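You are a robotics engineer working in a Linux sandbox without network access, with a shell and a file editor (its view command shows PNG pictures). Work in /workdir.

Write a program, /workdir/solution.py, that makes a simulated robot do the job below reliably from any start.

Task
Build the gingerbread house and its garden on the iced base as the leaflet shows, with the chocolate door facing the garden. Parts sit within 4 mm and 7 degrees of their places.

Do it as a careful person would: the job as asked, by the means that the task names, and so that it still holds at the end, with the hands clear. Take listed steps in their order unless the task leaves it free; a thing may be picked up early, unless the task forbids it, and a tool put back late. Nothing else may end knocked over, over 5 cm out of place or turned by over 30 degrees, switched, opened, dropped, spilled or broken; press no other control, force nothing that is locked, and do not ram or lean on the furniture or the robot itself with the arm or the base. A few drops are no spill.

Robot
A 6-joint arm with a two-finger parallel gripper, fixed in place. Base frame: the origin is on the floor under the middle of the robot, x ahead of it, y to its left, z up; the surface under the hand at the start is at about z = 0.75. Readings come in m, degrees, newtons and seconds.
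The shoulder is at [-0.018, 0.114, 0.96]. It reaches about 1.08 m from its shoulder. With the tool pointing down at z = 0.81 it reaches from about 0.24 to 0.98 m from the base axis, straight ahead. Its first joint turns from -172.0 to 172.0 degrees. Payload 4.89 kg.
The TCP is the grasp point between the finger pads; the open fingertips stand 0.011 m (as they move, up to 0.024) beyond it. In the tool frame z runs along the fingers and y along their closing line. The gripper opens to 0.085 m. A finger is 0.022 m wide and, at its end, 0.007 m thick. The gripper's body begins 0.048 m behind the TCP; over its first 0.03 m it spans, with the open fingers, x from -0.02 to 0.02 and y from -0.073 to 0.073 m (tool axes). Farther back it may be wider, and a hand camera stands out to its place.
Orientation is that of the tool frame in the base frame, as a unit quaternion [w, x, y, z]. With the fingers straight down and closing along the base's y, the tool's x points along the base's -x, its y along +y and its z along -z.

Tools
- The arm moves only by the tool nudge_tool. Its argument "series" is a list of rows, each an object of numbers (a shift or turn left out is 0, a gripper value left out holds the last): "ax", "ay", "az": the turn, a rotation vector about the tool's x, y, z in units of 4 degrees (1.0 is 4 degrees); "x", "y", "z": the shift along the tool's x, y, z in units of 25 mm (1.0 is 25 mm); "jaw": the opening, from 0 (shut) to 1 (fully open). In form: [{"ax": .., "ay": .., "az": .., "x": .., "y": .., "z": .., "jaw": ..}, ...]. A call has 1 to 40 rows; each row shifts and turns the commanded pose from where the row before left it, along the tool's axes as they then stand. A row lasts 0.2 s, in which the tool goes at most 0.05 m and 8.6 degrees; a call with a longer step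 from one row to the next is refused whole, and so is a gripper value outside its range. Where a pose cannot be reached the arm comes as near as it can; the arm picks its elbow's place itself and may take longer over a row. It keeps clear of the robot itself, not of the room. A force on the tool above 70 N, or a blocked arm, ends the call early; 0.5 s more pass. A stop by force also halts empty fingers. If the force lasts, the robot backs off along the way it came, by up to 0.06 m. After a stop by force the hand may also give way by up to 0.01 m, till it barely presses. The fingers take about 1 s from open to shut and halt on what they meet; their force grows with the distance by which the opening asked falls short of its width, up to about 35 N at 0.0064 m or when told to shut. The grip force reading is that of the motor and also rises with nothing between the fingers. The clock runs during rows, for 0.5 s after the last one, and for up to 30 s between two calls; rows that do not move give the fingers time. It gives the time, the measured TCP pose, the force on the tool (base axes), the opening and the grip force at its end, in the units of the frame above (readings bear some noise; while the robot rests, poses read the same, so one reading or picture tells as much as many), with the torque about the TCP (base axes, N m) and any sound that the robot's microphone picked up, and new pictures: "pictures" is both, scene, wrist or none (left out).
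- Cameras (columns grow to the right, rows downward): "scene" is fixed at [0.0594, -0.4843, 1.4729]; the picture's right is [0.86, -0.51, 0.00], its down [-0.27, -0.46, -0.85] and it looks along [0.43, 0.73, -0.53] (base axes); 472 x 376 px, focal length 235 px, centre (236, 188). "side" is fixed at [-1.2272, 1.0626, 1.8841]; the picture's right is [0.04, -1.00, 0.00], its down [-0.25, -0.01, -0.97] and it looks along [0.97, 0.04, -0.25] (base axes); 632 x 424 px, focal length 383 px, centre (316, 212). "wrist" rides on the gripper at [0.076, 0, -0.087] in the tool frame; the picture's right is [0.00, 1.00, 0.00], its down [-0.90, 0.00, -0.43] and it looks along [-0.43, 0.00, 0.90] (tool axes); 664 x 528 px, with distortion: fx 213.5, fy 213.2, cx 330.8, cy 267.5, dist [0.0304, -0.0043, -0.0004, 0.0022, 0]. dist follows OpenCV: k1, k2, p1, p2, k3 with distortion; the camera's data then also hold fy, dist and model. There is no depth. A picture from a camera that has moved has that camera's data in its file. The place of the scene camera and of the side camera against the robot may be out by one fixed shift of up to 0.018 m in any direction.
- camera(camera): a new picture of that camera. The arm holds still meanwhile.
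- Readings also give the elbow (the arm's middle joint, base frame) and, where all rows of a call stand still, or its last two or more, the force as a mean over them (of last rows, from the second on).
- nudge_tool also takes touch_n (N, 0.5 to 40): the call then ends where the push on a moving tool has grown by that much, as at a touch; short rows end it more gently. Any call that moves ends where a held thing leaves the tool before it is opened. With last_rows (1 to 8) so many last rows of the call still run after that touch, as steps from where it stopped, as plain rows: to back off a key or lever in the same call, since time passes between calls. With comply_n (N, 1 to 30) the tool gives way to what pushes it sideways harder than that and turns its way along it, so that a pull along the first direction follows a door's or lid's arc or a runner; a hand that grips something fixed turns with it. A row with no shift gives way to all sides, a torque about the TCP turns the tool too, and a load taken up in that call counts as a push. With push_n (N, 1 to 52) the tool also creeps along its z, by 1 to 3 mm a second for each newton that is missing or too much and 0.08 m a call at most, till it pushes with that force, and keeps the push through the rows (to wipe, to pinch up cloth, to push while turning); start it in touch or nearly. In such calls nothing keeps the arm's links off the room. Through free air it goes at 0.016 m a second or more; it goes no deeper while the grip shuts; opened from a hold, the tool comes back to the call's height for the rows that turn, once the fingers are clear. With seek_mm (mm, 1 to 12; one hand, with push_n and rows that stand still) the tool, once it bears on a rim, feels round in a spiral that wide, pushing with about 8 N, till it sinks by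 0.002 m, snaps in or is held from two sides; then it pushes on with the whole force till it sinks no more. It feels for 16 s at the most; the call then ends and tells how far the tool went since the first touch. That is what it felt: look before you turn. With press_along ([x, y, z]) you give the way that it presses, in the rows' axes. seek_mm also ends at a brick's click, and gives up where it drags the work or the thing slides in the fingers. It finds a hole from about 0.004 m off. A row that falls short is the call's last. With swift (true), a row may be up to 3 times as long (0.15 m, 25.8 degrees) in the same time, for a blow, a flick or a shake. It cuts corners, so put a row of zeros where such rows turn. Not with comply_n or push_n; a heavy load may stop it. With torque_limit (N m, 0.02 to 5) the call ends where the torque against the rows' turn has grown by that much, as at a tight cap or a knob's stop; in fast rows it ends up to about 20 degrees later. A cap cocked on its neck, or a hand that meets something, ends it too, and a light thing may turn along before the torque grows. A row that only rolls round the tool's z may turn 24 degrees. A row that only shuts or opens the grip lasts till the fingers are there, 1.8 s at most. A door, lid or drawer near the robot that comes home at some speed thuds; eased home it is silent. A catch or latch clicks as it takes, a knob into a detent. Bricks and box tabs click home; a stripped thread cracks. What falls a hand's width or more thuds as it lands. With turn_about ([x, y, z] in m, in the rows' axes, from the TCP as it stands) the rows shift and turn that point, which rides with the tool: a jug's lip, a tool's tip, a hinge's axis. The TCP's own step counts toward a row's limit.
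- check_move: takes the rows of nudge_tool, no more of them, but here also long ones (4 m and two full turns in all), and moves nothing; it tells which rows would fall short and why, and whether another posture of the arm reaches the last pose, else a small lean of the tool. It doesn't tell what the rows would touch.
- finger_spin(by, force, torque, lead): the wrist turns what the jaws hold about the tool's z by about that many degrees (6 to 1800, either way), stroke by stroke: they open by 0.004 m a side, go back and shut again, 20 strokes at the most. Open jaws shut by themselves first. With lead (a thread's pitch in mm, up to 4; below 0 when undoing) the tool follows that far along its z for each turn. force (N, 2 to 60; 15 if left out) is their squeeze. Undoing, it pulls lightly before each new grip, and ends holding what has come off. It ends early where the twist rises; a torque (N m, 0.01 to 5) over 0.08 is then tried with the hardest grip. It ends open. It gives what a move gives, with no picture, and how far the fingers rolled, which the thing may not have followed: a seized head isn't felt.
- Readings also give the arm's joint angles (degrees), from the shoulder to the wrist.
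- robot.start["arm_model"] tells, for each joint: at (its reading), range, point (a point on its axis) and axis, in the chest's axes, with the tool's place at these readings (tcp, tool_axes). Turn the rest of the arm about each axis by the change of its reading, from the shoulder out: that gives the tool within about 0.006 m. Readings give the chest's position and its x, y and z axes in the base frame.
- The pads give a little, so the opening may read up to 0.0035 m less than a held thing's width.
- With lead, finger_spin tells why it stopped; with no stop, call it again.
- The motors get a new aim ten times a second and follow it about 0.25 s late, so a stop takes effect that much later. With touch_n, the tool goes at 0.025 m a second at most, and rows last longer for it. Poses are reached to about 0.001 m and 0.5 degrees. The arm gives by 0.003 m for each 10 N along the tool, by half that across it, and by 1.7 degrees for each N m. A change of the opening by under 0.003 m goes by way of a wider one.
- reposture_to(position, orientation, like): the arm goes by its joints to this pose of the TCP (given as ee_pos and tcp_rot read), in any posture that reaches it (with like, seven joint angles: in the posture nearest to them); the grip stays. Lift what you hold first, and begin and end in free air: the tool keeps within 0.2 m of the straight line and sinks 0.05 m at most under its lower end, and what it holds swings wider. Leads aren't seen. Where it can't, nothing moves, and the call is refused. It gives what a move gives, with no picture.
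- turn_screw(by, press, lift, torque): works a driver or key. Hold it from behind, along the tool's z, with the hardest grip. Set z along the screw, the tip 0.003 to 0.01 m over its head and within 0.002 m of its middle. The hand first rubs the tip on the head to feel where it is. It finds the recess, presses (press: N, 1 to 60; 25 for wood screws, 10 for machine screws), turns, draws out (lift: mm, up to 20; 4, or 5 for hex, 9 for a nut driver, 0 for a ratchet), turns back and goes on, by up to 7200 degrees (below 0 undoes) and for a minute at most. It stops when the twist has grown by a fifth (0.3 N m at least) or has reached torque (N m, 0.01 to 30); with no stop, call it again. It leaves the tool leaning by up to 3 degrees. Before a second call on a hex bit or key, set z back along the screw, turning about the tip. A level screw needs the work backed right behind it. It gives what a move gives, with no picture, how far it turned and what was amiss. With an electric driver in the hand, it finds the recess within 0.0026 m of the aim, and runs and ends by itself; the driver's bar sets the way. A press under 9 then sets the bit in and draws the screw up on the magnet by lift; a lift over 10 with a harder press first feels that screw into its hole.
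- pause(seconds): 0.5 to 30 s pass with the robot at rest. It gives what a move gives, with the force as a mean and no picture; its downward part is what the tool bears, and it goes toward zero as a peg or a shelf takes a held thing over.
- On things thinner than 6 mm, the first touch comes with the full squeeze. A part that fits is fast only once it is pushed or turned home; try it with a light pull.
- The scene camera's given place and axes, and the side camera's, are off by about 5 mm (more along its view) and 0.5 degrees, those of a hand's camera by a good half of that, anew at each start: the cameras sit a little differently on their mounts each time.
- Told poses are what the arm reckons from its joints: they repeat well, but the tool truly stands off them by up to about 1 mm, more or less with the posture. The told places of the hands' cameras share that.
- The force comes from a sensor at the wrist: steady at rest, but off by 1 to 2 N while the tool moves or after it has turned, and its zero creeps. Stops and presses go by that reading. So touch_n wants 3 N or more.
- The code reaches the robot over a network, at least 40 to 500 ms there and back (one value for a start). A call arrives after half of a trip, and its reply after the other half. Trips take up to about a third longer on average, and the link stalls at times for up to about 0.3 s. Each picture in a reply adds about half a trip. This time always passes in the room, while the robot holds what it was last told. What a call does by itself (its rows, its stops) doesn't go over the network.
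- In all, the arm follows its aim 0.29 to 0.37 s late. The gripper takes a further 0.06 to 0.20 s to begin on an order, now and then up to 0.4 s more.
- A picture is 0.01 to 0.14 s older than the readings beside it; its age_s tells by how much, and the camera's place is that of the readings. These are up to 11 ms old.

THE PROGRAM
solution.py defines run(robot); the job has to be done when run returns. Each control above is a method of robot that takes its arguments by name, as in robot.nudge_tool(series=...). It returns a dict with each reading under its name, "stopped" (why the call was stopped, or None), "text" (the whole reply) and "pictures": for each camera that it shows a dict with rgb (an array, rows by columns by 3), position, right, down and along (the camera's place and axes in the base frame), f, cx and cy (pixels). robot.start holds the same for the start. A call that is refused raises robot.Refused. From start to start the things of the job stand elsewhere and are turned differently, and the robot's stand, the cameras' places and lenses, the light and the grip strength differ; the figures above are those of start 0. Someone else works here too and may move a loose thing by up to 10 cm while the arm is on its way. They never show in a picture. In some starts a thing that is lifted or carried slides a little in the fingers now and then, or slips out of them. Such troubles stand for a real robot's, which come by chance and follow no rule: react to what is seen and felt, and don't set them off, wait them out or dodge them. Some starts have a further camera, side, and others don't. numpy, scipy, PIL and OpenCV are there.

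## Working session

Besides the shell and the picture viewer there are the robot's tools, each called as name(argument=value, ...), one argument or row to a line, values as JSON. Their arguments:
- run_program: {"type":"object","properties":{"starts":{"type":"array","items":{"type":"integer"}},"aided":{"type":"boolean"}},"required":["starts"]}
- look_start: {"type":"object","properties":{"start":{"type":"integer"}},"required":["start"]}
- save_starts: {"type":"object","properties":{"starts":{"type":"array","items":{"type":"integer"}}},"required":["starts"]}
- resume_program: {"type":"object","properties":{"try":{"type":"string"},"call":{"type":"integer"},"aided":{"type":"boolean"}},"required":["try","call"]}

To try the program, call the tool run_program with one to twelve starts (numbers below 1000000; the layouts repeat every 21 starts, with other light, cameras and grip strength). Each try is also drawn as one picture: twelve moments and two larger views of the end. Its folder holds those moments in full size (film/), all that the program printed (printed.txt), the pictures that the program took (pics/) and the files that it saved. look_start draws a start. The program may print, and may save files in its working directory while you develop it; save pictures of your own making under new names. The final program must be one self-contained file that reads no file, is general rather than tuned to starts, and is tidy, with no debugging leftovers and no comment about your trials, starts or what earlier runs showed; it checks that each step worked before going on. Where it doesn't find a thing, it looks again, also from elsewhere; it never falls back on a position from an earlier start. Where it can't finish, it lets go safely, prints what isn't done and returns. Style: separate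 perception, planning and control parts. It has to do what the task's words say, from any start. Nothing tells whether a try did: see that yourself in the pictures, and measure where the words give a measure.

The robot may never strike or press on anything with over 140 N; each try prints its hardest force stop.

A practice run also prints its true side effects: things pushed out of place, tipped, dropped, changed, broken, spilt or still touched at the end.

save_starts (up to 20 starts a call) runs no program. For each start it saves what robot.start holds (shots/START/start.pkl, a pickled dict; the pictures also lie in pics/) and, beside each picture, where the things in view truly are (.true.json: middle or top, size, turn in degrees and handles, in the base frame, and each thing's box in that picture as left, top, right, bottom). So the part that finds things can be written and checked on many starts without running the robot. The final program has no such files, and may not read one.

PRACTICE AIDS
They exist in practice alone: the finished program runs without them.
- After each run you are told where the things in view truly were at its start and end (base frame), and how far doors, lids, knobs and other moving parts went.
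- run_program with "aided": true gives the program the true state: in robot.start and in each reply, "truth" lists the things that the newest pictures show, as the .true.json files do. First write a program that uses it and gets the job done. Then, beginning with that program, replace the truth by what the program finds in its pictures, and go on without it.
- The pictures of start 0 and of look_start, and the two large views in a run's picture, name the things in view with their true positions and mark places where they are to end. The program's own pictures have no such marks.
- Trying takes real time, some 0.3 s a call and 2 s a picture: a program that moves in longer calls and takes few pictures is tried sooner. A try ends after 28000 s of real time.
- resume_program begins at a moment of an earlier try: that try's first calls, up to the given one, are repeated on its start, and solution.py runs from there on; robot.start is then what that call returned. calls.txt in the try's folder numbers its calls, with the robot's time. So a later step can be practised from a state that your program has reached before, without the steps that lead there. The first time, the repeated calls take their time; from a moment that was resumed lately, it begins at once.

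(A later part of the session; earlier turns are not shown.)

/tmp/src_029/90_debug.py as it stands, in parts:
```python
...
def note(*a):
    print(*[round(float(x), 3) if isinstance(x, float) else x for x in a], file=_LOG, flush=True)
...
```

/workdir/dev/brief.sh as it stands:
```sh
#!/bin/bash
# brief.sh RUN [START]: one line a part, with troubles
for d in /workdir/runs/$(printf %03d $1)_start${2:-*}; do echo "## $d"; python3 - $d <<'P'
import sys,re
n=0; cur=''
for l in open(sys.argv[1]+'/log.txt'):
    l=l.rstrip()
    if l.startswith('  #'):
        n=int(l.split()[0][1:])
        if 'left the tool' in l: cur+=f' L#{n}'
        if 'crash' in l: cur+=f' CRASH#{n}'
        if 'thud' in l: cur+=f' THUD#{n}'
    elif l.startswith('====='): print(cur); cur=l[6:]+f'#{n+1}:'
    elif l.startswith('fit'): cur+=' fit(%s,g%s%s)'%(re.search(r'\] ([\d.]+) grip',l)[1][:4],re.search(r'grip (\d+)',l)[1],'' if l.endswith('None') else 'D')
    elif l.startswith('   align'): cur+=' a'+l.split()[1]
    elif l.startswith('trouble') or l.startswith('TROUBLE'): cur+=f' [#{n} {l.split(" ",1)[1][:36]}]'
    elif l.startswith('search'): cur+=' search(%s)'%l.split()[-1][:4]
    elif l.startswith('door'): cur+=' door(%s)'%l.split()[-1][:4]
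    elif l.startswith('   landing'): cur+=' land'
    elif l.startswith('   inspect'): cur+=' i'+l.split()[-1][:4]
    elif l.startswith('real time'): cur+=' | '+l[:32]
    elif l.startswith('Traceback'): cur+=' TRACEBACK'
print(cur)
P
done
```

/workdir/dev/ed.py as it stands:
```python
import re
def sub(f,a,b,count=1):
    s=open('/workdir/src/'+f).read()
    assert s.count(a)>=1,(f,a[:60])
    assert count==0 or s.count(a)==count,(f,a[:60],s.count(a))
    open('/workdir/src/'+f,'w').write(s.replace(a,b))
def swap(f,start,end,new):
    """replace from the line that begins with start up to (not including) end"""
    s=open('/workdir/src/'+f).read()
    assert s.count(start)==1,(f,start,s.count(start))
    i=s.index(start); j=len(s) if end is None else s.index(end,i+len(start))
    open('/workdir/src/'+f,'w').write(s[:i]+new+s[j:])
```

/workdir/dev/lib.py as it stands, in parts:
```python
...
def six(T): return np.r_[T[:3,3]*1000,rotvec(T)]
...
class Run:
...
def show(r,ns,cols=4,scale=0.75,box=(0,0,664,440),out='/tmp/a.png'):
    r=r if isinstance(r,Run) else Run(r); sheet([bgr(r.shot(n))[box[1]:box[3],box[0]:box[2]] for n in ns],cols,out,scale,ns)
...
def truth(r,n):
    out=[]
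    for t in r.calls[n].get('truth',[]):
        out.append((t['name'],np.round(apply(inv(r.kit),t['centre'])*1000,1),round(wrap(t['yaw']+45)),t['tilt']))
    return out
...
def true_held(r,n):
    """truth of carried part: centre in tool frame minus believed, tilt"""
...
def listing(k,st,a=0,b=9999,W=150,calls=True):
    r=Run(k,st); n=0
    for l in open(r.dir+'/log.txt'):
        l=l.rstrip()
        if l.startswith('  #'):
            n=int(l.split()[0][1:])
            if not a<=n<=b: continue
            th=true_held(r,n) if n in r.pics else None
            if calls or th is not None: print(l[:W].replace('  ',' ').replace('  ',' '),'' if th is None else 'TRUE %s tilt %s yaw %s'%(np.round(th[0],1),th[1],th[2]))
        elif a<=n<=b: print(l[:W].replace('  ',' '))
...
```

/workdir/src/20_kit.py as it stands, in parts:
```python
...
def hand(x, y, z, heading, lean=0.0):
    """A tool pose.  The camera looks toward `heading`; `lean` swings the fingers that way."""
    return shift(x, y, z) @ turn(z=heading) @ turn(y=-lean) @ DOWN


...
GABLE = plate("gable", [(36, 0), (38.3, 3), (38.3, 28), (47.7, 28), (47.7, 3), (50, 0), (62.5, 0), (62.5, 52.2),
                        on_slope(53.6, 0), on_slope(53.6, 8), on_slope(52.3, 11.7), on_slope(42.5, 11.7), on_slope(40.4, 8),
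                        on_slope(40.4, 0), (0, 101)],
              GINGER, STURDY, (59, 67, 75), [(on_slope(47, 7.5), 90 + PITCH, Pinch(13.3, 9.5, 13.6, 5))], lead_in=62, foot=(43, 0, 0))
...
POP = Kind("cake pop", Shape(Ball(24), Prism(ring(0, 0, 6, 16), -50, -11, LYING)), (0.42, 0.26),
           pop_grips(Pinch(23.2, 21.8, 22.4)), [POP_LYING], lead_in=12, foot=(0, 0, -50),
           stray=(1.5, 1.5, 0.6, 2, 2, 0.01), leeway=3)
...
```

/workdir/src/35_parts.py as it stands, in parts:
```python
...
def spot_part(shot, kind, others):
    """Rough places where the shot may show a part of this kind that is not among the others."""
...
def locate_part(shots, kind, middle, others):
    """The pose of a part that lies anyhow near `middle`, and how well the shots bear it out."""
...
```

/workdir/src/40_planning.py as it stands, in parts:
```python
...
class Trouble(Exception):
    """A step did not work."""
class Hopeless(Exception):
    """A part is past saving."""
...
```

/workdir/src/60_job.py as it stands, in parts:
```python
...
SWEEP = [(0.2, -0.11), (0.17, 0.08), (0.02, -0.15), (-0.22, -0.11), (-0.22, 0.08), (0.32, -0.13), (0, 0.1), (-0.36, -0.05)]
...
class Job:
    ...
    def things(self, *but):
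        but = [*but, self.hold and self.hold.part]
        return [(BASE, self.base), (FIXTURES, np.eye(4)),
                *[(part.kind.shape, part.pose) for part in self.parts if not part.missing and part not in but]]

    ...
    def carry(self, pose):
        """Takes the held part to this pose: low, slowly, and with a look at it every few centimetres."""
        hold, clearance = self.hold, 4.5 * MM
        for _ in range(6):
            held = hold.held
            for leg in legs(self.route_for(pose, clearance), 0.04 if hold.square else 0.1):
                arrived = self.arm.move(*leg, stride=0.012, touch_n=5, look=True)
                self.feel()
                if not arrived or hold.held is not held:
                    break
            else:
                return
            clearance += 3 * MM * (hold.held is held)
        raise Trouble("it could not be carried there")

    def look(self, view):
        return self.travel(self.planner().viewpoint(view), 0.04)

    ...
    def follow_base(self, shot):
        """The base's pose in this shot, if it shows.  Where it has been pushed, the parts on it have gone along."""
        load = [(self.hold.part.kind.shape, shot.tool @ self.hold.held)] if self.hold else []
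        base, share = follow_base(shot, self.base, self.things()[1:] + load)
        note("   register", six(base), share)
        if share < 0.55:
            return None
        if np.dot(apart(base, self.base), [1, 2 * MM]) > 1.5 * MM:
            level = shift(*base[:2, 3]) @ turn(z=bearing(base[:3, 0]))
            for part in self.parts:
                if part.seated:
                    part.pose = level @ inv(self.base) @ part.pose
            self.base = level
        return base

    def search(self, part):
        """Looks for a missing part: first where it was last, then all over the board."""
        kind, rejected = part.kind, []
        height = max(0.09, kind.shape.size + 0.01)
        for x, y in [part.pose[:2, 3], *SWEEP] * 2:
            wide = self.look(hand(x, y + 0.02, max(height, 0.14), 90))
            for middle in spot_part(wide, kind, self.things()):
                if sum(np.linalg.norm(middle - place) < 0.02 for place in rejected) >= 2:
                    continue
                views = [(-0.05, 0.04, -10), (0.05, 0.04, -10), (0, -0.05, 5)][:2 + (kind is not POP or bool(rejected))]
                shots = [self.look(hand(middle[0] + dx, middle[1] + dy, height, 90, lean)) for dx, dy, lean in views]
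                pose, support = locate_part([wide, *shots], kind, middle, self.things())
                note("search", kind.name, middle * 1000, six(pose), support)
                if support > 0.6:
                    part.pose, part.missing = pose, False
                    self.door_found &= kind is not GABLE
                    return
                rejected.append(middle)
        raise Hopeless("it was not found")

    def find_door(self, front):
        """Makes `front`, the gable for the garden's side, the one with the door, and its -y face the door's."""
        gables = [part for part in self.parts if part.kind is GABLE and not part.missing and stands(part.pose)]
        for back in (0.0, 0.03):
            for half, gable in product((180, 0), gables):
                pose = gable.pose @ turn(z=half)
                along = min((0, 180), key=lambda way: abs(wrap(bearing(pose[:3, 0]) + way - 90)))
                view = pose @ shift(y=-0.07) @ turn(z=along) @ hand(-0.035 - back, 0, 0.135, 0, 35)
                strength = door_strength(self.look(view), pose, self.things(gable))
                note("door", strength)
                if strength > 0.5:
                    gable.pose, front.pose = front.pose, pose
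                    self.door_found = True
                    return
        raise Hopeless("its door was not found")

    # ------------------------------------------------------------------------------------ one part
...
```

```bash
cd /workdir/dev && cat > /tmp/t.py <<'E'
from lib import *
r=Run(27,108)
ns=[n for n in r.pics if n>=78]
for n in ns: print(n,[t for t in truth(r,n) if 'gable' in t[0]], None if r.calls[n]['parts'][2] is None else six(r.calls[n]['parts'][2]))
show(r,ns[2::2][:12],cols=4,scale=0.55,box=(0,0,664,480))
E
python3 - < /tmp/t.py | cut -c1-230
```

```text
78 [('door gable', array([-281.80,   46.80,   45.80]), -90, 3), ('plain gable', array([-326.40,   54.50,   32.80]), -90, 0)] [-275.10   55.36  -18.00    0.00    0.00  -90.03]
81 [('door gable', array([-227.40,   46.30,   -1.20]), -90, 90), ('plain gable', array([-326.40,   54.50,   32.80]), -90, 0)] None
83 [('door gable', array([-227.40,   46.30,   -1.20]), -90, 90), ('plain gable', array([-326.40,   54.50,   32.80]), -90, 0)] None
84 [('door gable', array([-227.40,   46.30,   -1.20]), -90, 90), ('plain gable', array([-326.40,   54.50,   32.80]), -90, 0)] None
85 [('door gable', array([-227.40,   46.30,   -1.20]), -90, 90), ('plain gable', array([-326.40,   54.50,   32.80]), -90, 0)] None
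86 [('door gable', array([-227.40,   46.30,   -1.20]), -90, 90), ('plain gable', array([-326.40,   54.50,   32.80]), -90, 0)] None
87 [('door gable', array([-227.40,   46.30,   -1.20]), -90, 90), ('plain gable', array([-326.40,   54.50,   32.80]), -90, 0)] [-276.21   46.68   -3.73   69.47   69.16   68.71]
91 [('door gable', array([-228.10,   45.60,   -1.20]), -91, 90), ('plain gable', array([-326.40,   54.50,   32.80]), -90, 0)] [-276.36   47.16   -4.13   69.39   68.84   68.66]
92 [('door gable', array([-228.10,   45.60,    6.80]), -91, 84), ('plain gable', array([-326.40,   54.50,   32.80]), -90, 0)] [-276.36   47.16   -4.13   69.39   68.84   68.66]
93 [('door gable', array([-192.60,   -8.10,   30.80]), -101, 66), ('plain gable', array([-326.40,   54.50,   32.80]), -90, 0)] [-276.36   47.16   -4.13   69.39   68.84   68.66]
94 [('door gable', array([-124.50,  -80.00,   48.80]), -113, 46), ('plain gable', array([-326.40,   54.50,   32.80]), -90, 0)] [-276.36   47.16   -4.13   69.39   68.84   68.66]
95 [('door gable', array([ -53.80, -106.70,   75.80]), -128, 25), ('plain gable', array([-326.40,   54.50,   32.80]), -90, 0)] [-276.36   47.16   -4.13   69.39   68.84   68.66]
96 [('door gable', array([  49.50, -127.60,   76.80]), -136, 10), ('plain gable', array([-326.40,   54.50,   32.80]), -90, 0)] [-276.36   47.16   -4.13   69.39   68.84   68.66]
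97 [('door gable', array([ 142.20, -146.50,   60.80]), -142, 9), ('plain gable', array([-326.40,   54.50,   32.80]), -90, 0)] [-276.36   47.16   -4.13   69.39   68.84   68.66]
103 [('door gable', array([ 177.00, -181.00,   -9.20]), -134, 101), ('plain gable', array([-326.40,   54.50,   32.80]), -90, 0)] [ 150.00 -140.00  -18.00    0.00    0.00   45.00]
104 [('door gable', array([ 177.00, -181.00,   -9.20]), -134, 101), ('plain gable', array([-326.40,   54.50,   32.80]), -90, 0)] [ 150.00 -140.00  -18.00    0.00    0.00   45.00]
105 [('door gable', array([ 177.00, -181.00,   -9.20]), -134, 101), ('plain gable', array([-326.40,   54.50,   32.80]), -90, 0)] [ 150.00 -140.00  -18.00    0.00    0.00   45.00]
106 [('door gable', array([ 177.00, -181.00,   -9.20]), -134, 101), ('plain gable', array([-326.40,   54.50,   32.80]), -90, 0)] [ 150.00 -140.00  -18.00    0.00    0.00   45.00]
107 [('door gable', array([ 177.00, -181.00,   -9.20]), -134, 101), ('plain gable', array([-326.40,   54.50,   32.80]), -90, 0)] [ 150.00 -140.00  -18.00    0.00    0.00   45.00]
108 [('door gable', array([ 177.00, -181.00,   -9.20]), -134, 101), ('plain gable', array([-326.40,   54.50,   32.80]), -90, 0)] [ 150.00 -140.00  -18.00    0.00    0.00   45.00]
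109 [('door gable', array([ 177.00, -181.00,   -9.20]), -134, 101), ('plain gable', array([-326.40,   54.50,   32.80]), -90, 0)] [ 150.00 -140.00  -18.00    0.00    0.00   45.00]
110 [('door gable', array([ 177.00, -181.00,   -9.20]), -134, 101), ('plain gable', array([-326.40,   54.50,   32.80]), -90, 0)] [ 150.00 -140.00  -18.00    0.00    0.00   45.00]
111 [('door gable', array([ 177.00, -181.00,   -9.20]), -134, 101), ('plain gable', array([-326.40,   54.50,   32.80]), -90, 0)] [ 150.00 -140.00  -18.00    0.00    0.00   45.00]
112 [('door gable', array([ 177.00, -181.00,   -9.20]), -134, 101), ('plain gable', array([-326.40,   54.50,   32.80]), -90, 0)] [ 150.00 -140.00  -18.00    0.00    0.00   45.00]
```

View /tmp/a.png

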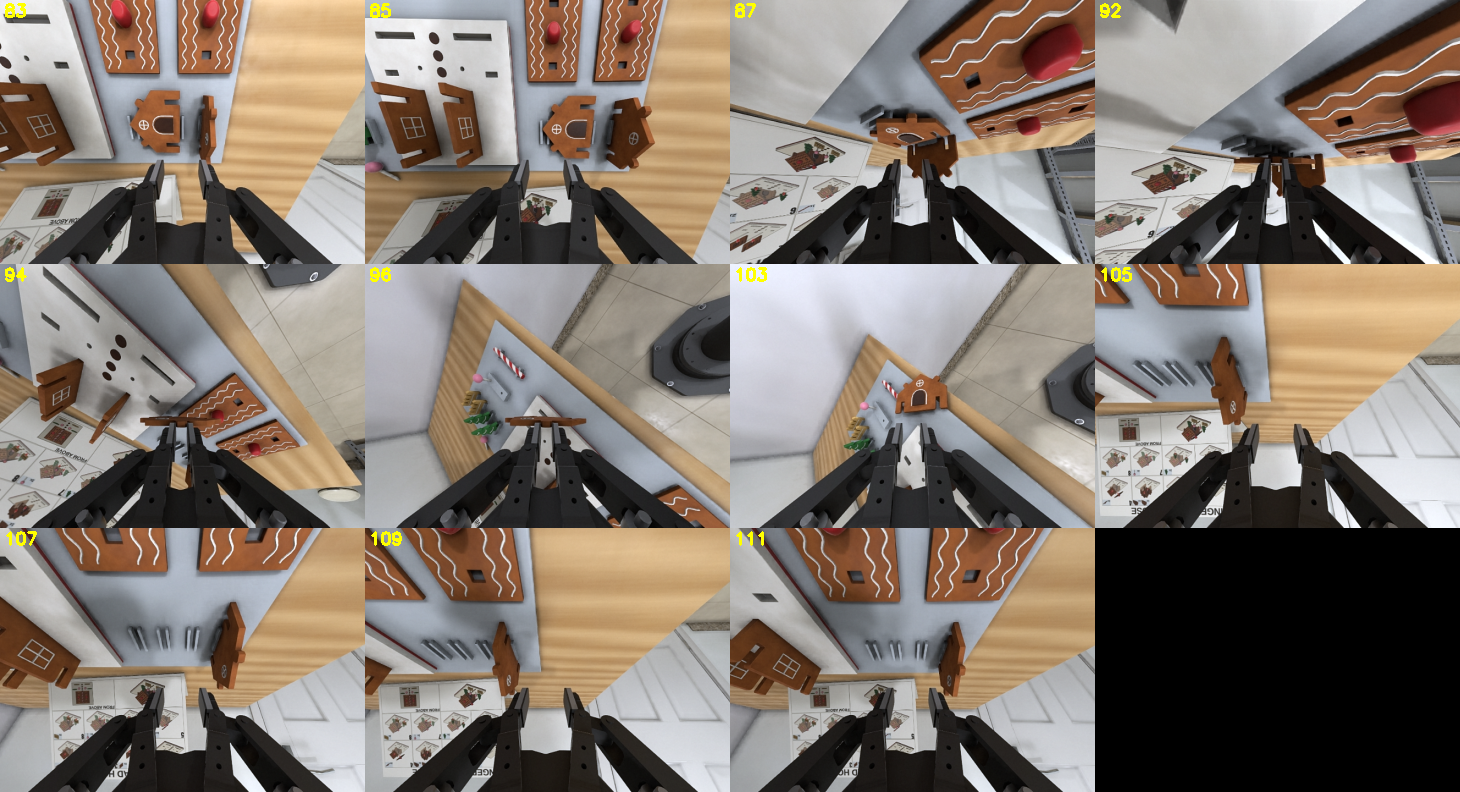

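```bash
cd /workdir/dev && python3 - <<'E'
from ed import *
swap('60_job.py','''    def search(self, part):''','''    def find_door(self, front):''','''    def search(self, part):
        """Looks for a missing part: first where it was last, then all over the board."""
        kind, rejected = part.kind, []
        height = max(0.09, kind.shape.size + 0.01)
        for x, y in [part.pose[:2, 3], *SWEEP] * 2:
            with suppress(Trouble):
                wide = self.look(hand(x, y + 0.02, max(height, 0.14), 90))
                for middle in spot_part(wide, kind, self.things()):
                    if sum(np.linalg.norm(middle - place) < 0.02 for place in rejected) >= 2:
                        continue
                    views = [(-0.05, 0.04, -10), (0.05, 0.04, -10), (0, -0.05, 5)][:2 + (kind is not POP or bool(rejected))]
                    shots = [self.look(hand(middle[0] + dx, middle[1] + dy, height, 90, lean)) for dx, dy, lean in views]
                    pose, support = locate_part([wide, *shots], kind, middle, self.things())
                    note("search", kind.name, middle * 1000, six(pose), support)
                    if support > 0.6:
                        part.pose, part.missing = pose, False
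                        self.door_found &= kind is not GABLE
                        return
                    rejected.append(middle)
        raise Hopeless(f"a {kind.name} was not found")

''')
sub('60_job.py','''        raise Hopeless("its door was not found")
''','''        front.missing = True
        raise Trouble("its door was not found")
''')
E
./build.sh && cd .. && python3 -c "import solution"
```

```text
(no output)
```

run_program(
  starts=[112,113,114,115,116,117],
  aided=true,
)

```text
start 112: the program ran to its end; ended at 837 s after 320 calls; force stops 0; side effects: none; picture: runs/030_start112/film.png
truly, at the start (base frame, m): gingerbread wall middle [0.41, 0.389, 0.794], turned -135.0 degrees; door gable middle [0.342, 0.457, 0.808], turned -135.0 degrees; roof panel middle [0.283, 0.283, 0.772], turned 135.0 degrees; biscuit tree middle [0.665, 0.134, 0.799], turned -135.0 degrees; biscuit fence middle [0.732, 0.067, 0.78], turned -135.0 degrees; cake pop middle [0.645, 0.066, 0.766], turned -153.0 degrees; gingerbread wall middle [0.378, 0.421, 0.794], turned -135.0 degrees; plain gable middle [0.308, 0.491, 0.808], turned -135.0 degrees; roof panel middle [0.194, 0.371, 0.772], turned 135.0 degrees; biscuit tree middle [0.697, 0.103, 0.799], turned -135.0 degrees; biscuit fence middle [0.764, 0.035, 0.78], turned -135.0 degrees; cake pop middle [0.713, 0.188, 0.766], turned -26.0 degrees; candy stick middle [0.583, -0.046, 0.77], turned 45.0 degrees; iced base middle [0.499, 0.223, 0.767], turned -45.0 degrees; grey pastry board middle [0.484, 0.209, 0.761], turned -45.0 degrees
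truly, at the end (base frame, m): gingerbread wall middle [0.557, 0.22, 0.801], turned -135.0 degrees; door gable middle [0.496, 0.219, 0.826], turned -45.0 degrees; roof panel middle [0.56, 0.218, 0.859], turned 135.0 degrees; biscuit tree middle [0.403, 0.248, 0.806], turned 135.0 degrees; biscuit fence middle [0.732, 0.067, 0.78], turned -135.0 degrees; cake pop middle [0.413, 0.223, 0.784], turned -147.0 degrees; gingerbread wall middle [0.496, 0.281, 0.801], turned -135.0 degrees; plain gable middle [0.557, 0.281, 0.826], turned 135.0 degrees; roof panel middle [0.494, 0.283, 0.859], turned 135.0 degrees; biscuit tree middle [0.524, 0.127, 0.806], turned -45.0 degrees; biscuit fence middle [0.764, 0.035, 0.78], turned -135.0 degrees; cake pop middle [0.714, 0.187, 0.766], turned -26.0 degrees; candy stick middle [0.526, 0.25, 0.884], turned 135.0 degrees; iced base middle [0.498, 0.223, 0.767], turned -45.0 degrees; grey pastry board middle [0.484, 0.209, 0.761], turned -45.0 degrees; gingerbread leaflet middle [0.698, 0.467, 0.883], turned -56.0 degrees
Stopped because there is no room to grip it.  Not in place: cake pop, cake pop, fence, fence.

start 113: the program ran to its end; ended at 1298 s after 493 calls; force stops 0; side effects: none; picture: runs/030_start113/film.png
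truly, at the start (base frame, m): gingerbread wall middle [0.481, 0.389, 0.794], turned -135.0 degrees; door gable middle [0.413, 0.457, 0.808], turned -135.0 degrees; roof panel middle [0.354, 0.283, 0.772], turned 135.0 degrees; biscuit tree middle [0.735, 0.134, 0.799], turned -135.0 degrees; biscuit fence middle [0.803, 0.067, 0.78], turned -135.0 degrees; cake pop middle [0.799, 0.17, 0.766], turned -151.0 degrees; gingerbread wall middle [0.449, 0.421, 0.794], turned -135.0 degrees; plain gable middle [0.378, 0.491, 0.808], turned -135.0 degrees; roof panel middle [0.265, 0.371, 0.772], turned 135.0 degrees; biscuit tree middle [0.767, 0.103, 0.799], turned -135.0 degrees; biscuit fence middle [0.834, 0.035, 0.78], turned -135.0 degrees; cake pop middle [0.578, -0.04, 0.764], turned 148.0 degrees; candy stick middle [0.654, -0.046, 0.77], turned 45.0 degrees
truly, at the end (base frame, m): gingerbread wall middle [0.628, 0.221, 0.801], turned -135.0 degrees; door gable middle [0.566, 0.22, 0.826], turned -45.0 degrees; roof panel middle [0.63, 0.218, 0.859], turned 135.0 degrees; biscuit tree middle [0.473, 0.248, 0.806], turned 135.0 degrees; biscuit fence middle [0.452, 0.194, 0.787], turned 135.0 degrees; cake pop middle [0.503, 0.208, 0.796], turned 0.0 degrees; gingerbread wall middle [0.567, 0.282, 0.801], turned -135.0 degrees; plain gable middle [0.628, 0.282, 0.826], turned 135.0 degrees; roof panel middle [0.565, 0.284, 0.859], turned 135.0 degrees; biscuit tree middle [0.595, 0.127, 0.806], turned -45.0 degrees; biscuit fence middle [0.54, 0.106, 0.787], turned -45.0 degrees; cake pop middle [0.554, 0.156, 0.796], turned 143.0 degrees; candy stick middle [0.597, 0.251, 0.884], turned -45.0 degrees; iced base middle [0.569, 0.223, 0.767], turned -45.0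 degrees; grey pastry board middle [0.555, 0.209, 0.761], turned -45.0 degrees; gingerbread leaflet middle [0.788, 0.43, 0.883], turned -50.0 degrees
The house and its garden are built.

start 114: the program ran to its end; ended at 987 s after 365 calls; force stops 0; side effects: none; picture: runs/030_start114/film.png
truly, at the start (base frame, m): gingerbread wall middle [0.41, 0.46, 0.794], turned -135.0 degrees; door gable middle [0.342, 0.528, 0.808], turned -135.0 degrees; roof panel middle [0.283, 0.354, 0.772], turned 135.0 degrees; biscuit tree middle [0.665, 0.205, 0.799], turned -135.0 degrees; biscuit fence middle [0.732, 0.138, 0.78], turned -135.0 degrees; cake pop middle [0.699, 0.263, 0.766], turned -57.0 degrees; gingerbread wall middle [0.378, 0.491, 0.794], turned -135.0 degrees; plain gable middle [0.308, 0.562, 0.808], turned -135.0 degrees; roof panel middle [0.194, 0.442, 0.772], turned 135.0 degrees; biscuit tree middle [0.697, 0.173, 0.799], turned -135.0 degrees; biscuit fence middle [0.764, 0.106, 0.78], turned -135.0 degrees; cake pop middle [0.476, 0.092, 0.766], turned -24.0 degrees; candy stick middle [0.583, 0.025, 0.77], turned 45.0 degrees; iced base middle [0.499, 0.293, 0.767], turned -45.0 degrees; grey pastry board middle [0.484, 0.279, 0.761], turned -45.0 degrees
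truly, at the end (base frame, m): gingerbread wall middle [0.557, 0.291, 0.801], turned -135.0 degrees; door gable middle [0.495, 0.29, 0.826], turned -45.0 degrees; roof panel middle [0.559, 0.289, 0.859], turned 135.0 degrees; biscuit tree middle [0.403, 0.319, 0.806], turned 135.0 degrees; biscuit fence middle [0.732, 0.138, 0.78], turned -135.0 degrees; cake pop middle [0.431, 0.278, 0.796], turned 156.0 degrees; gingerbread wall middle [0.496, 0.352, 0.801], turned -135.0 degrees; plain gable middle [0.556, 0.351, 0.826], turned 135.0 degrees; roof panel middle [0.493, 0.353, 0.859], turned 135.0 degrees; biscuit tree middle [0.524, 0.198, 0.806], turned -45.0 degrees; biscuit fence middle [0.764, 0.106, 0.78], turned -135.0 degrees; cake pop middle [0.476, 0.197, 0.783], turned 93.0 degrees; candy stick middle [0.526, 0.321, 0.884], turned 135.0 degrees; iced base middle [0.499, 0.293, 0.767], turned -45.0 degrees; grey pastry board middle [0.484, 0.279, 0.761], turned -45.0 degrees; gingerbread leaflet middle [0.702, 0.494, 0.883], turned -45.0 degrees
Stopped because there is no room to grip it.  Not in place: cake pop, fence, fence.

start 115: the program ran to its end; ended at 1201 s after 395 calls; force stops 0; side effects: none; picture: runs/030_start115/film.png
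truly, at the start (base frame, m): gingerbread wall middle [0.481, 0.389, 0.794], turned -135.0 degrees; door gable middle [0.413, 0.457, 0.808], turned -135.0 degrees; roof panel middle [0.354, 0.283, 0.772], turned 135.0 degrees; biscuit tree middle [0.735, 0.134, 0.799], turned -135.0 degrees; biscuit fence middle [0.803, 0.067, 0.78], turned -135.0 degrees; cake pop middle [0.653, 0.028, 0.766], turned -129.0 degrees; gingerbread wall middle [0.449, 0.421, 0.794], turned -135.0 degrees; plain gable middle [0.378, 0.491, 0.808], turned -135.0 degrees; roof panel middle [0.265, 0.371, 0.772], turned 135.0 degrees; biscuit tree middle [0.767, 0.103, 0.799], turned -135.0 degrees; biscuit fence middle [0.834, 0.035, 0.78], turned -135.0 degrees; cake pop middle [0.582, -0.019, 0.766], turned 41.0 degrees; candy stick middle [0.654, -0.046, 0.77], turned 45.0 degrees; iced base middle [0.569, 0.223, 0.767], turned -45.0 degrees; grey pastry board middle [0.555, 0.209, 0.761], turned -45.0 degrees; gingerbread leaflet middle [0.76, 0.432, 0.883], turned -42.0 degrees
truly, at the end (base frame, m): gingerbread wall middle [0.628, 0.22, 0.801], turned -135.0 degrees; door gable middle [0.566, 0.219, 0.826], turned -45.0 degrees; roof panel middle [0.63, 0.218, 0.859], turned 135.0 degrees; biscuit tree middle [0.473, 0.249, 0.806], turned 135.0 degrees; biscuit fence middle [0.453, 0.193, 0.787], turned 135.0 degrees; cake pop middle [0.503, 0.207, 0.796], turned 17.0 degrees; gingerbread wall middle [0.567, 0.281, 0.801], turned -135.0 degrees; plain gable middle [0.628, 0.281, 0.826], turned -45.0 degrees; roof panel middle [0.566, 0.284, 0.859], turned 135.0 degrees; biscuit tree middle [0.595, 0.126, 0.806], turned -45.0 degrees; biscuit fence middle [0.54, 0.106,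 0.787], turned -45.0 degrees; cake pop middle [0.553, 0.157, 0.796], turned 144.0 degrees; candy stick middle [0.597, 0.25, 0.884], turned 135.0 degrees; iced base middle [0.569, 0.223, 0.767], turned -45.0 degrees; grey pastry board middle [0.555, 0.209, 0.761], turned -45.0 degrees; gingerbread leaflet middle [0.76, 0.432, 0.883], turned -42.0 degrees
The house and its garden are built.

start 116: the program ran to its end; ended at 731 s after 282 calls; force stops 0; side effects: none; picture: runs/030_start116/film.png
truly, at the start (base frame, m): gingerbread wall middle [0.41, 0.389, 0.794], turned -135.0 degrees; door gable middle [0.342, 0.457, 0.808], turned -135.0 degrees; roof panel middle [0.283, 0.283, 0.772], turned 135.0 degrees; biscuit tree middle [0.665, 0.134, 0.799], turned -135.0 degrees; biscuit fence middle [0.732, 0.067, 0.78], turned -135.0 degrees; cake pop middle [0.736, 0.153, 0.766], turned 10.0 degrees; gingerbread wall middle [0.378, 0.421, 0.794], turned -135.0 degrees; plain gable middle [0.308, 0.491, 0.808], turned -135.0 degrees; roof panel middle [0.194, 0.371, 0.772], turned 135.0 degrees; biscuit tree middle [0.697, 0.103, 0.799], turned -135.0 degrees; biscuit fence middle [0.764, 0.035, 0.78], turned -135.0 degrees; cake pop middle [0.375, 0.105, 0.766], turned 164.0 degrees; candy stick middle [0.583, -0.046, 0.77], turned 45.0 degrees; grey pastry board middle [0.484, 0.209, 0.761], turned -45.0 degrees; iced base middle [0.499, 0.223, 0.767], turned -45.0 degrees
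truly, at the end (base frame, m): gingerbread wall middle [0.557, 0.22, 0.801], turned -135.0 degrees; door gable middle [0.495, 0.219, 0.826], turned -45.0 degrees; roof panel middle [0.559, 0.218, 0.859], turned 135.0 degrees; biscuit tree middle [0.402, 0.248, 0.806], turned 135.0 degrees; biscuit fence middle [0.732, 0.067, 0.78], turned -135.0 degrees; gingerbread wall middle [0.496, 0.281, 0.801], turned -135.0 degrees; plain gable middle [0.557, 0.281, 0.826], turned 135.0 degrees; roof panel middle [0.494, 0.284, 0.859], turned 135.0 degrees; biscuit tree middle [0.524, 0.127, 0.806], turned -45.0 degrees; biscuit fence middle [0.764, 0.035, 0.78], turned -135.0 degrees; cake pop middle [0.406, 0.196, 0.783], turned 179.0 degrees; candy stick middle [0.526, 0.25, 0.884], turned 135.0 degrees; iced base middle [0.498, 0.223, 0.767], turned -45.0 degrees; grey pastry board middle [0.484, 0.209, 0.761], turned -45.0 degrees; gingerbread leaflet middle [0.696, 0.417, 0.883], turned -43.0 degrees
Stopped because there is no room to grip it.  Not in place: cake pop, cake pop, fence, fence.

start 117: the program ran to its end; ended at 1419 s after 566 calls; force stops 0; side effects: none; picture: runs/030_start117/film.png
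truly, at the start (base frame, m): gingerbread wall middle [0.587, 0.424, 0.794], turned -135.0 degrees; door gable middle [0.519, 0.492, 0.808], turned -135.0 degrees; roof panel middle [0.46, 0.318, 0.772], turned 135.0 degrees; biscuit tree middle [0.841, 0.17, 0.799], turned -135.0 degrees; biscuit fence middle [0.909, 0.103, 0.78], turned -135.0 degrees; cake pop middle [0.724, 0.071, 0.766], turned -130.0 degrees; gingerbread wall middle [0.555, 0.456, 0.794], turned -135.0 degrees; plain gable middle [0.484, 0.527, 0.808], turned -135.0 degrees; roof panel middle [0.371, 0.407, 0.772], turned 135.0 degrees; biscuit tree middle [0.873, 0.138, 0.799], turned -135.0 degrees; biscuit fence middle [0.94, 0.071, 0.78], turned -135.0 degrees; cake pop middle [0.595, 0.067, 0.762], turned -98.0 degrees; candy stick middle [0.76, -0.011, 0.77], turned 45.0 degrees; iced base middle [0.675, 0.258, 0.767], turned -45.0 degrees; grey pastry board middle [0.661, 0.244, 0.761], turned -45.0 degrees
truly, at the end (base frame, m): gingerbread wall middle [0.733, 0.255, 0.801], turned -135.0 degrees; door gable middle [0.672, 0.255, 0.826], turned -45.0 degrees; roof panel middle [0.735, 0.253, 0.859], turned 135.0 degrees; biscuit tree middle [0.579, 0.283, 0.806], turned 135.0 degrees; biscuit fence middle [0.558, 0.229, 0.787], turned 135.0 degrees; cake pop middle [0.608, 0.242, 0.796], turned 67.0 degrees; gingerbread wall middle [0.672, 0.316, 0.801], turned -135.0 degrees; plain gable middle [0.733, 0.316, 0.826], turned 135.0 degrees; roof panel middle [0.67, 0.319, 0.859], turned 135.0 degrees; biscuit tree middle [0.7, 0.161, 0.806], turned -45.0 degrees; biscuit fence middle [0.645, 0.141, 0.787], turned -45.0 degrees; cake pop middle [0.658, 0.192, 0.795], turned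 125.0 degrees; candy stick middle [0.703, 0.286, 0.884], turned 135.0 degrees; iced base middle [0.675, 0.258, 0.767], turned -45.0 degrees; grey pastry board middle [0.661, 0.244, 0.761], turned -45.0 degrees; gingerbread leaflet middle [0.872, 0.464, 0.883], turned -42.0 degrees
The house and its garden are built.
```

```bash
cd /workdir/dev && ./brief.sh 30 | cut -c1-420
```

```text
## /workdir/runs/030_start112
 search(0.91) search(0.97)
wall#14: fit(0.95,g0) a1 i0.94
wall#33: fit(0.92,g8) a2 i0.86
gable#52: door(1.00) fit(0.97,g1) a6 i0.91
gable#84: fit(0.96,g0) a11 i0.96
roof panel#121: fit(0.87,g2) a1 i0.91
roof panel#140: fit(1.0,g2) a13 i0.97
candy stick#169: fit(0.75,g1) a1 i0.86
tree#186: fit(0.83,g0) a1 i0.93
tree#230: fit(0.80,g0) a1 i0.93
cake pop#253: fit(0.92,g3) a5 a2 a3 [#282 it has slipped in the fingers] land fit(0.72,g0) fit(0.64,g1) L#296 L#297 a4 i0.00 i0.0 search(0.78) [#319 there is no room to grip it] | real time 1232.487 cpu 69.008 3.
## /workdir/runs/030_start113
 search(0.88) search(0.94)
wall#13: fit(0.95,g0) a5 i0.90
wall#36: fit(0.96,g8) a13 i0.90
gable#66: door(0.98) fit(0.99,g1) a1 i0.95
gable#93: fit(0.98,g0) a10 i0.94
roof panel#129: fit(0.96,g2) a3 i0.96
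roof panel#150: fit(1.0,g2) a4 i0.97
candy stick#170: fit(0.71,g1) a0 i0.89
tree#186: fit(0.8,g0) a7 i0.96
tree#218: fit(0.82,g0) a12 i0.91
cake pop#254: fit(0.86,g32D) fit(0.96,g7) L#278 [#278 it has slipped in the fingers] [#278 again: it is gone] search(0.0) search(0.95) fit(0.95,g9) a0 a1 a2 [#313 it has slipped in the fingers] land fit(0.9,g9) fit(0.93,g6) L#327 [#329 it has slipped in the fingers] fit(0.79,g6) a4 i0.62 search(0.0) search(0.60)
cake pop#365: fit(0.98,g4D) fit(0.96,g7) a6 i0.97
fence#401: fit(0.95,g0) a9 i0.80
fence#439: fit(0.96,g0) a3 i0.79
review#468: i0.98 i0.96 i0.88 i0.96 i0.93 i0.70 i0.91 i0.92 i0.93
cake pop#471: search(0.0) search(0.0) search(0.0) search(0.59) search(0.09) search(0.63)
review#490: i0.97 i0.96 i0.94 i0.93 i0.94 i0.65 i0.94 i0.95 i0.95 | real time 1833.591 cpu 151.076 3
## /workdir/runs/030_start114
 search(0.94) search(0.93)
wall#12: fit(0.90,g0) a7 i0.93
wall#37: fit(0.95,g8) a9 i0.97
gable#63: door(1.00) fit(0.93,g1) a7 i0.96
gable#96: fit(0.99,g0) a0 i0.96
roof panel#122: fit(0.98,g2) a2 i0.94
roof panel#142: fit(1.0,g2) a5 i0.96
candy stick#163: fit(0.83,g1) a0 i0.90
tree#179: fit(0.82,g0) a9 i0.93
tree#219: fit(0.87,g0) a0 i0.94
cake pop#243: fit(0.96,g10) a0 i0.97
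cake pop#264: fit(0.89,g7) L#267 a2 [#279 it has slipped in the fingers] land fit(0.0,g7) [#288 it is not where it was] search(0.92) fit(0.90,g6D) [#297 the fingers did not get hold of it] fit(0.94,g6D) [#303 the fingers did not get hold of it] fit(0.96,g6D) [#309 the fingers did not get hold of it] fit(0.96,g6D) [#315 the fingers did not get hold of it] fit(0.94,g6D) [#321 the fingers did not get hold of it] fit(0.9
## /workdir/runs/030_start115
 search(0.95) search(0.97)
wall#12: fit(0.96,g0) a3 i0.88
wall#33: fit(0.95,g8) a0 i0.88
gable#50: door(1.02) fit(0.97,g1) a0 i0.91
gable#76: fit(0.98,g0) a1 i0.92
roof panel#102: fit(0.91,g2) a8 i0.95
roof panel#128: fit(1.0,g2) [#133 the fingers did not get hold of it] fit(0.44,g2) [#135 it is not where it was] search(0.95) fit(1.0,g2) a5 i0.96
candy stick#162: fit(0.79,g1) a6 i0.89
tree#184: fit(0.94,g0) a6 i0.94
tree#217: fit(0.90,g0) a6 i0.92
cake pop#247: fit(0.97,g6) L#252 [#253 it has slipped in the fingers] land fit(0.0,g6) [#262 it is not where it was] search(0.0) search(0.0) search(0.96) fit(0.90,g6) a0 i0.93
cake pop#290: fit(1.0,g15D) L#302 fit(0.97,g7) L#310 a1 i0.81
fence#324: fit(0.87,g0) a8 i0.81
fence#361: fit(0.98,g0) a4 i0.85
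review#392: i0.95 i0.95 i0.90 i0.96 i0.90 i0.81 i0.68 i0.97 i0.91 | real time 1681.662 cpu 122.413 3
## /workdir/runs/030_start116
 search(0.86) search(0.97)
wall#14: fit(0.96,g0) a1 i0.93
wall#33: fit(0.97,g8) a9 i0.96
gable#59: door(1.02) fit(0.95,g1) a3 i0.92
gable#88: fit(1.0,g0) a2 i0.98
roof panel#116: fit(0.99,g2) a4 i0.99
roof panel#138: fit(1.0,g2) a4 i1.0
candy stick#158: fit(0.76,g1) a0 i0.87
tree#174: fit(0.85,g0) a4 i0.83
tree#210: fit(0.79,g0) a5 i0.96
cake pop#242: fit(0.88,g34D) fit(0.91,g8) L#259 a1 [#269 it has slipped in the fingers] land fit(0.0,g3) [#277 it is not where it was] search(0.66) [#281 there is no room to grip it] | real time 1031.908 cpu 68.57 3.1
## /workdir/runs/030_start117
 search(0.95) search(0.94)
wall#12: fit(0.90,g0) a10 [#38 it has slipped in the fingers] land fit(0.96,g0) a11 i0.97
wall#71: fit(0.93,g8) a5 i0.96
gable#93: door(1.07) fit(0.98,g1) [#111 it has slipped in the fingers] land fit(0.57,g0) a1 i0.61
gable#134: fit(0.97,g0) a0 i0.56 i0.7 search(0.55) search(0.51) search(0.62)
roof panel#173: fit(0.97,g2) a1 a2 i0.94
roof panel#198: fit(0.99,g2) a3 i0.98
candy stick#217: fit(0.72,g1) a0 i0.79
tree#233: fit(0.79,g0) a2 [#257 it has slipped in the fingers] land fit(0.84,g0) a1 i0.84
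tree#283: fit(0.89,g0) a0 i0.82
cake pop#309: fit(0.9,g22D) L#312 [#315 it has slipped in the fingers] land fit(0.0,g7) [#323 it is not where it was] search(0.91) fit(0.92,g9) a0 i0.87
cake pop#344: fit(1.0,g29D) L#350 fit(0.87,g7) a1 i0.72
fence#377: fit(0.79,g0) a7 i0.82
fence#413: fit(0.77,g0) a1 [#439 it has slipped in the fingers] land fit(0.91,g1) a3 [#472 it has slipped in the fingers] land fit(0.83,g0) a2 i0.90
review#509: i0.93 i0.93 i0.83 i0.87 i0.91 i0.68 i0.73 i0.91 i0.88
cake pop#512: search(0.0) search(0.72) fit(0.76,g48) a2 i0.58 i0.58 search(0.0) search(0.0) search(0.75) fit(0.64,g48) a1 i0.66
review#563: i0.94 i0.92 i0.81 i0.89 i0.93 i0.66 i0.81 i0.95 i0.88 | real time 2220.621 cpu 232.548 3
```

```bash
cd /workdir/dev && cat > /tmp/t.py <<'E'
from lib import *
import re
def L(k,st,a,b):
    r=Run(k,st); n=0
    for l in open(r.dir+'/log.txt'):
        l=l.rstrip()
        if l.startswith('  #'):
            n=int(l.split()[0][1:])
            if not a<=n<=b: continue
            th=true_held(r,n) if n in r.pics else None
            l=re.sub(r' t[\d.]+','',l,1); l=re.sub(r'(\.\d)\d',r'\1',l[:l.index(']')])+l[l.index(']'):]
            l=l.replace('touch_n=','T').replace(' PIC','').replace('stopped in row','STOP')
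            print(re.sub(' +',' ',l)[:120],'' if th is None else 'TRUE %s t%s y%s'%(np.round(th[0],1).tolist(),th[1],th[2]))
        elif a<=n<=b and not l.startswith(('   register','   align')): print(re.sub(' +',' ',l)[:100])
L(30,112,253,292)
open('/workdir/dev/lib.py','a').write('\nimport re\n'+__import__('inspect').getsource(L)) if False else None
E
sed -n '/^def L/,/^L(30/p' /tmp/t.py | sed '$d' > /tmp/L.py; (echo "import re"; cat /tmp/L.py) >> lib.py
python3 - < /tmp/t.py
```

```text
 #253 n13 [ 191.7 1.9 65.1] h150 l36 F[-0.7, -0.1, -1.0] w0.03 g0.0 
fit cake pop [196.13 -2.86 -6.02 -11.58 -79.00 -13.90] [-0.01 -2.01 0.05 1.56 0.00 0.29] 0.926 grip 
 #254 n3 [ 190.4 0.2 58.0] h151 l36 F[-0.9, 0.0, -1.3] w0.03 g0.1 
 #255 n12 [ 190.0 0.3 9.3] h151 l36 F[0.6, -0.4, 0.4] w0.03 g0.0 T4 
 #256 n1 [ 190.0 0.3 9.3] h151 l36 F[0.3, -0.8, 0.6] w0.0224 g0.7 
 #257 c [ 190.0 0.3 9.3] h151 l36 F[0.3, -0.8, 0.6] w0.0224 g0.7 taken 
 #258 n5 [ 189.9 0.0 24.0] h151 l36 F[0.5, -0.4, -0.1] w0.0224 g0.4 TRUE [-0.8, -1.8, 0.4] t79 y-105
 #259 n12 [180.7 -34.8 48.5] h144 l15 F[1.0, 1.0, -0.5] w0.0224 g0.2 T5 TRUE [-0.9, -1.0, 0.2] t59 y-118
 #260 n9 [139.6 -67.3 43.2] h137 l3 F[-0.2, 0.9, -1.2] w0.0224 g0.6 T5 TRUE [-0.3, -0.9, 0.7] t44 y-128
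 #261 n10 [ 85.9 -91.4 65.8] h131 l14 F[0.0, 1.0, -0.8] w0.0224 g0.4 T5 TRUE [-1.2, -1.5, 1.0] t31 y-138
 #262 n8 [ 28.9 -98.1 67.4] h123 l28 F[0.2, 0.0, -1.0] w0.0224 g0.6 T5 TRUE [-0.7, -1.1, 1.1] t17 y-149
 #263 n10 [-28.1 -69.9 64.3] h113 l44 F[1.0, 2.8, -0.8] w0.0224 g1.0 T5 TRUE [-0.6, -1.7, 0.7] t4 y-161
 #264 n4 [-28.0 -69.0 63.1] h113 l44 F[0.5, 2.4, -0.8] w0.0224 g0.1 
 #265 n4 [-28.0 -69.0 63.1] h113 l44 F[0.8, 2.5, -0.9] w0.0224 g0.6 
 #266 n4 [-27.8 -69.9 62.9] h113 l44 F[0.7, 2.9, -1.1] w0.0224 g0.3 
 #267 n4 [-27.8 -70.0 62.8] h113 l44 F[0.3, 2.7, -1.0] w0.0224 g0.7 
 #268 n4 [-28.8 -69.0 63.6] h113 l44 F[0.0, 2.7, -0.5] w0.0224 g0.2 
 #269 n4 [-27.7 -69.4 63.0] h113 l44 F[0.2, 2.6, -0.9] w0.0224 g0.7 
 #270 n7 [-27.6 -69.1 56.0] h113 l44 F[0.2, -0.2, 0.6] w0.022 g0.9 T5 TRUE [-3.4, -1.0, -2.5] t3 y-161
 follow 0.28 [-3.01 0.85 -3.20 -0.00 -0.00 -0.00] 0.75
 seated [-0.04 0.44 11.99 0.22 -0.04 0.21] [-0.00 0.63 11.99 -0.00 0.63 11.99] True
 #271 n3 [-28.7 -70.1 62.2] h113 l44 F[0.6, -0.8, -0.6] w0.0224 g0.4 TRUE [0.3, -2.5, 1.5] t6 y-161
 follow 0.6 [ 1.06 -0.42 1.14 -0.00 -0.00 -0.00] 0.84
 #272 n4 [-26.6 -70.4 60.1] h113 l44 F[0.5, 0.2, 0.1] w0.0224 g0.9 
 #273 n4 [-26.8 -71.1 60.0] h113 l44 F[0.5, 0.0, 0.0] w0.0224 g0.2 
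 #274 n4 [-27.5 -71.0 60.8] h113 l44 F[0.7, -0.3, -0.2] w0.0224 g0.4 
 #275 n7 [-27.3 -70.9 53.8] h113 l44 F[-0.4, 0.3, -0.2] w0.022 g0.6 T5 TRUE [-3.0, -2.1, -2.3] t5 y-161
 follow 0.29 [-2.67 0.76 -2.84 -0.00 -0.00 -0.00] 0.65
 seated [ 1.62 -0.07 12.21 0.18 -0.06 0.21] [ 1.68 0.09 12.21 1.68 0.09 12.21] True
 #276 n3 [-27.3 -70.7 59.6] h113 l44 F[0.2, -0.2, -0.4] w0.022 g0.1 TRUE [-0.3, -2.8, 0.3] t6 y-161
 follow 0.67 [ 0.17 -0.12 0.19 -0.00 -0.00 -0.00] 0.71
 #277 n4 [-28.9 -67.7 56.1] h113 l44 F[0.1, 0.0, -0.2] w0.022 g0.3 
 #278 n4 [-28.0 -68.0 56.0] h113 l44 F[-0.3, 0.0, 0.0] w0.022 g0.5 
 #279 n4 [-27.8 -66.8 56.3] h113 l44 F[-0.2, 0.2, 0.2] w0.022 g0.7 
 #280 n4 [-28.0 -67.7 55.7] h113 l44 F[0.1, -0.2, -0.4] w0.022 g0.0 
 #281 n7 [-28.8 -67.2 48.9] h113 l44 F[-0.7, 0.4, 0.8] w0.022 g0.1 T5 TRUE [-4.3, -3.2, -2.6] t6 y-161
 follow 0.24 [-3.94 1.20 -4.20 0.00 0.00 0.00] 0.46
 seated [-2.33 0.26 13.28 0.19 -0.04 0.22] [-2.30 0.43 13.28 -2.30 0.43 13.28] True
 #282 n3 [-27.8 -67.5 54.2] h113 l44 F[-0.2, 0.2, -0.4] w0.022 g0.2 TRUE [0.5, -5.0, 3.9] t8 y-161
 follow 0.33 [ 2.07 -0.65 2.21 0.00 -0.00 0.00] 0.44
trouble: it has slipped in the fingers
 landing [196.13 -2.86 -6.02 -11.58 -79.00 -13.90]
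 #283 n40 [190.8 -0.1 34.5] h151 l36 F[-3.0, -5.6, 3.8] w0.022 g0.0 T8 
 #284 n1 [191.0 -0.1 34.5] h151 l36 F[0.0, -0.2, 0.3] w0.022 g0.1 T8 
 #285 n3 [ 189.8 1.0 34.4] h151 l36 F[0.2, -0.4, 0.0] w0.022 g0.1 T5 
 #286 n15 [ 190.4 0.8 28.4] h151 l36 F[-0.7, 0.8, 1.2] w0.022 g0.0 T3 STOP 5: the force on the tool changed by as much a 
 #287 n12 [ 190.1 0.9 27.9] h151 l36 F[0.6, 0.2, -0.8] w0.022 g0.1 T3 STOP 3: the force on the tool changed by as much a 
 #288 n1 [ 190.1 0.9 28.1] h151 l36 F[0.9, -0.1, -1.0] w0.026 g0.1 
 #289 n1 [ 190.1 1.0 28.1] h151 l36 F[0.3, 0.4, -1.3] w0.03 g0.1 
 #290 n7 [ 190.1 0.8 83.3] h151 l37 F[0.1, 0.3, -1.2] w0.03 g0.1 
 #291 n16 [ -0.1 -20.2 189.6] h90 l10 F[2.4, 3.0, -5.1] w0.04 g0.0 
 #292 n18 [ 191.3 1.1 65.7] h139 l36 F[0.8, -0.2, -1.0] w0.0348 g0.0 
fit cake pop [194.71 -15.11 -6.02 -12.82 -78.86 -15.39] [ 0.39 -12.14 -2.12 -1.76 -0.00 -0.32] 0.72 <stdin>:11: DeprecationWarning: 'count' is passed as positional argument
```

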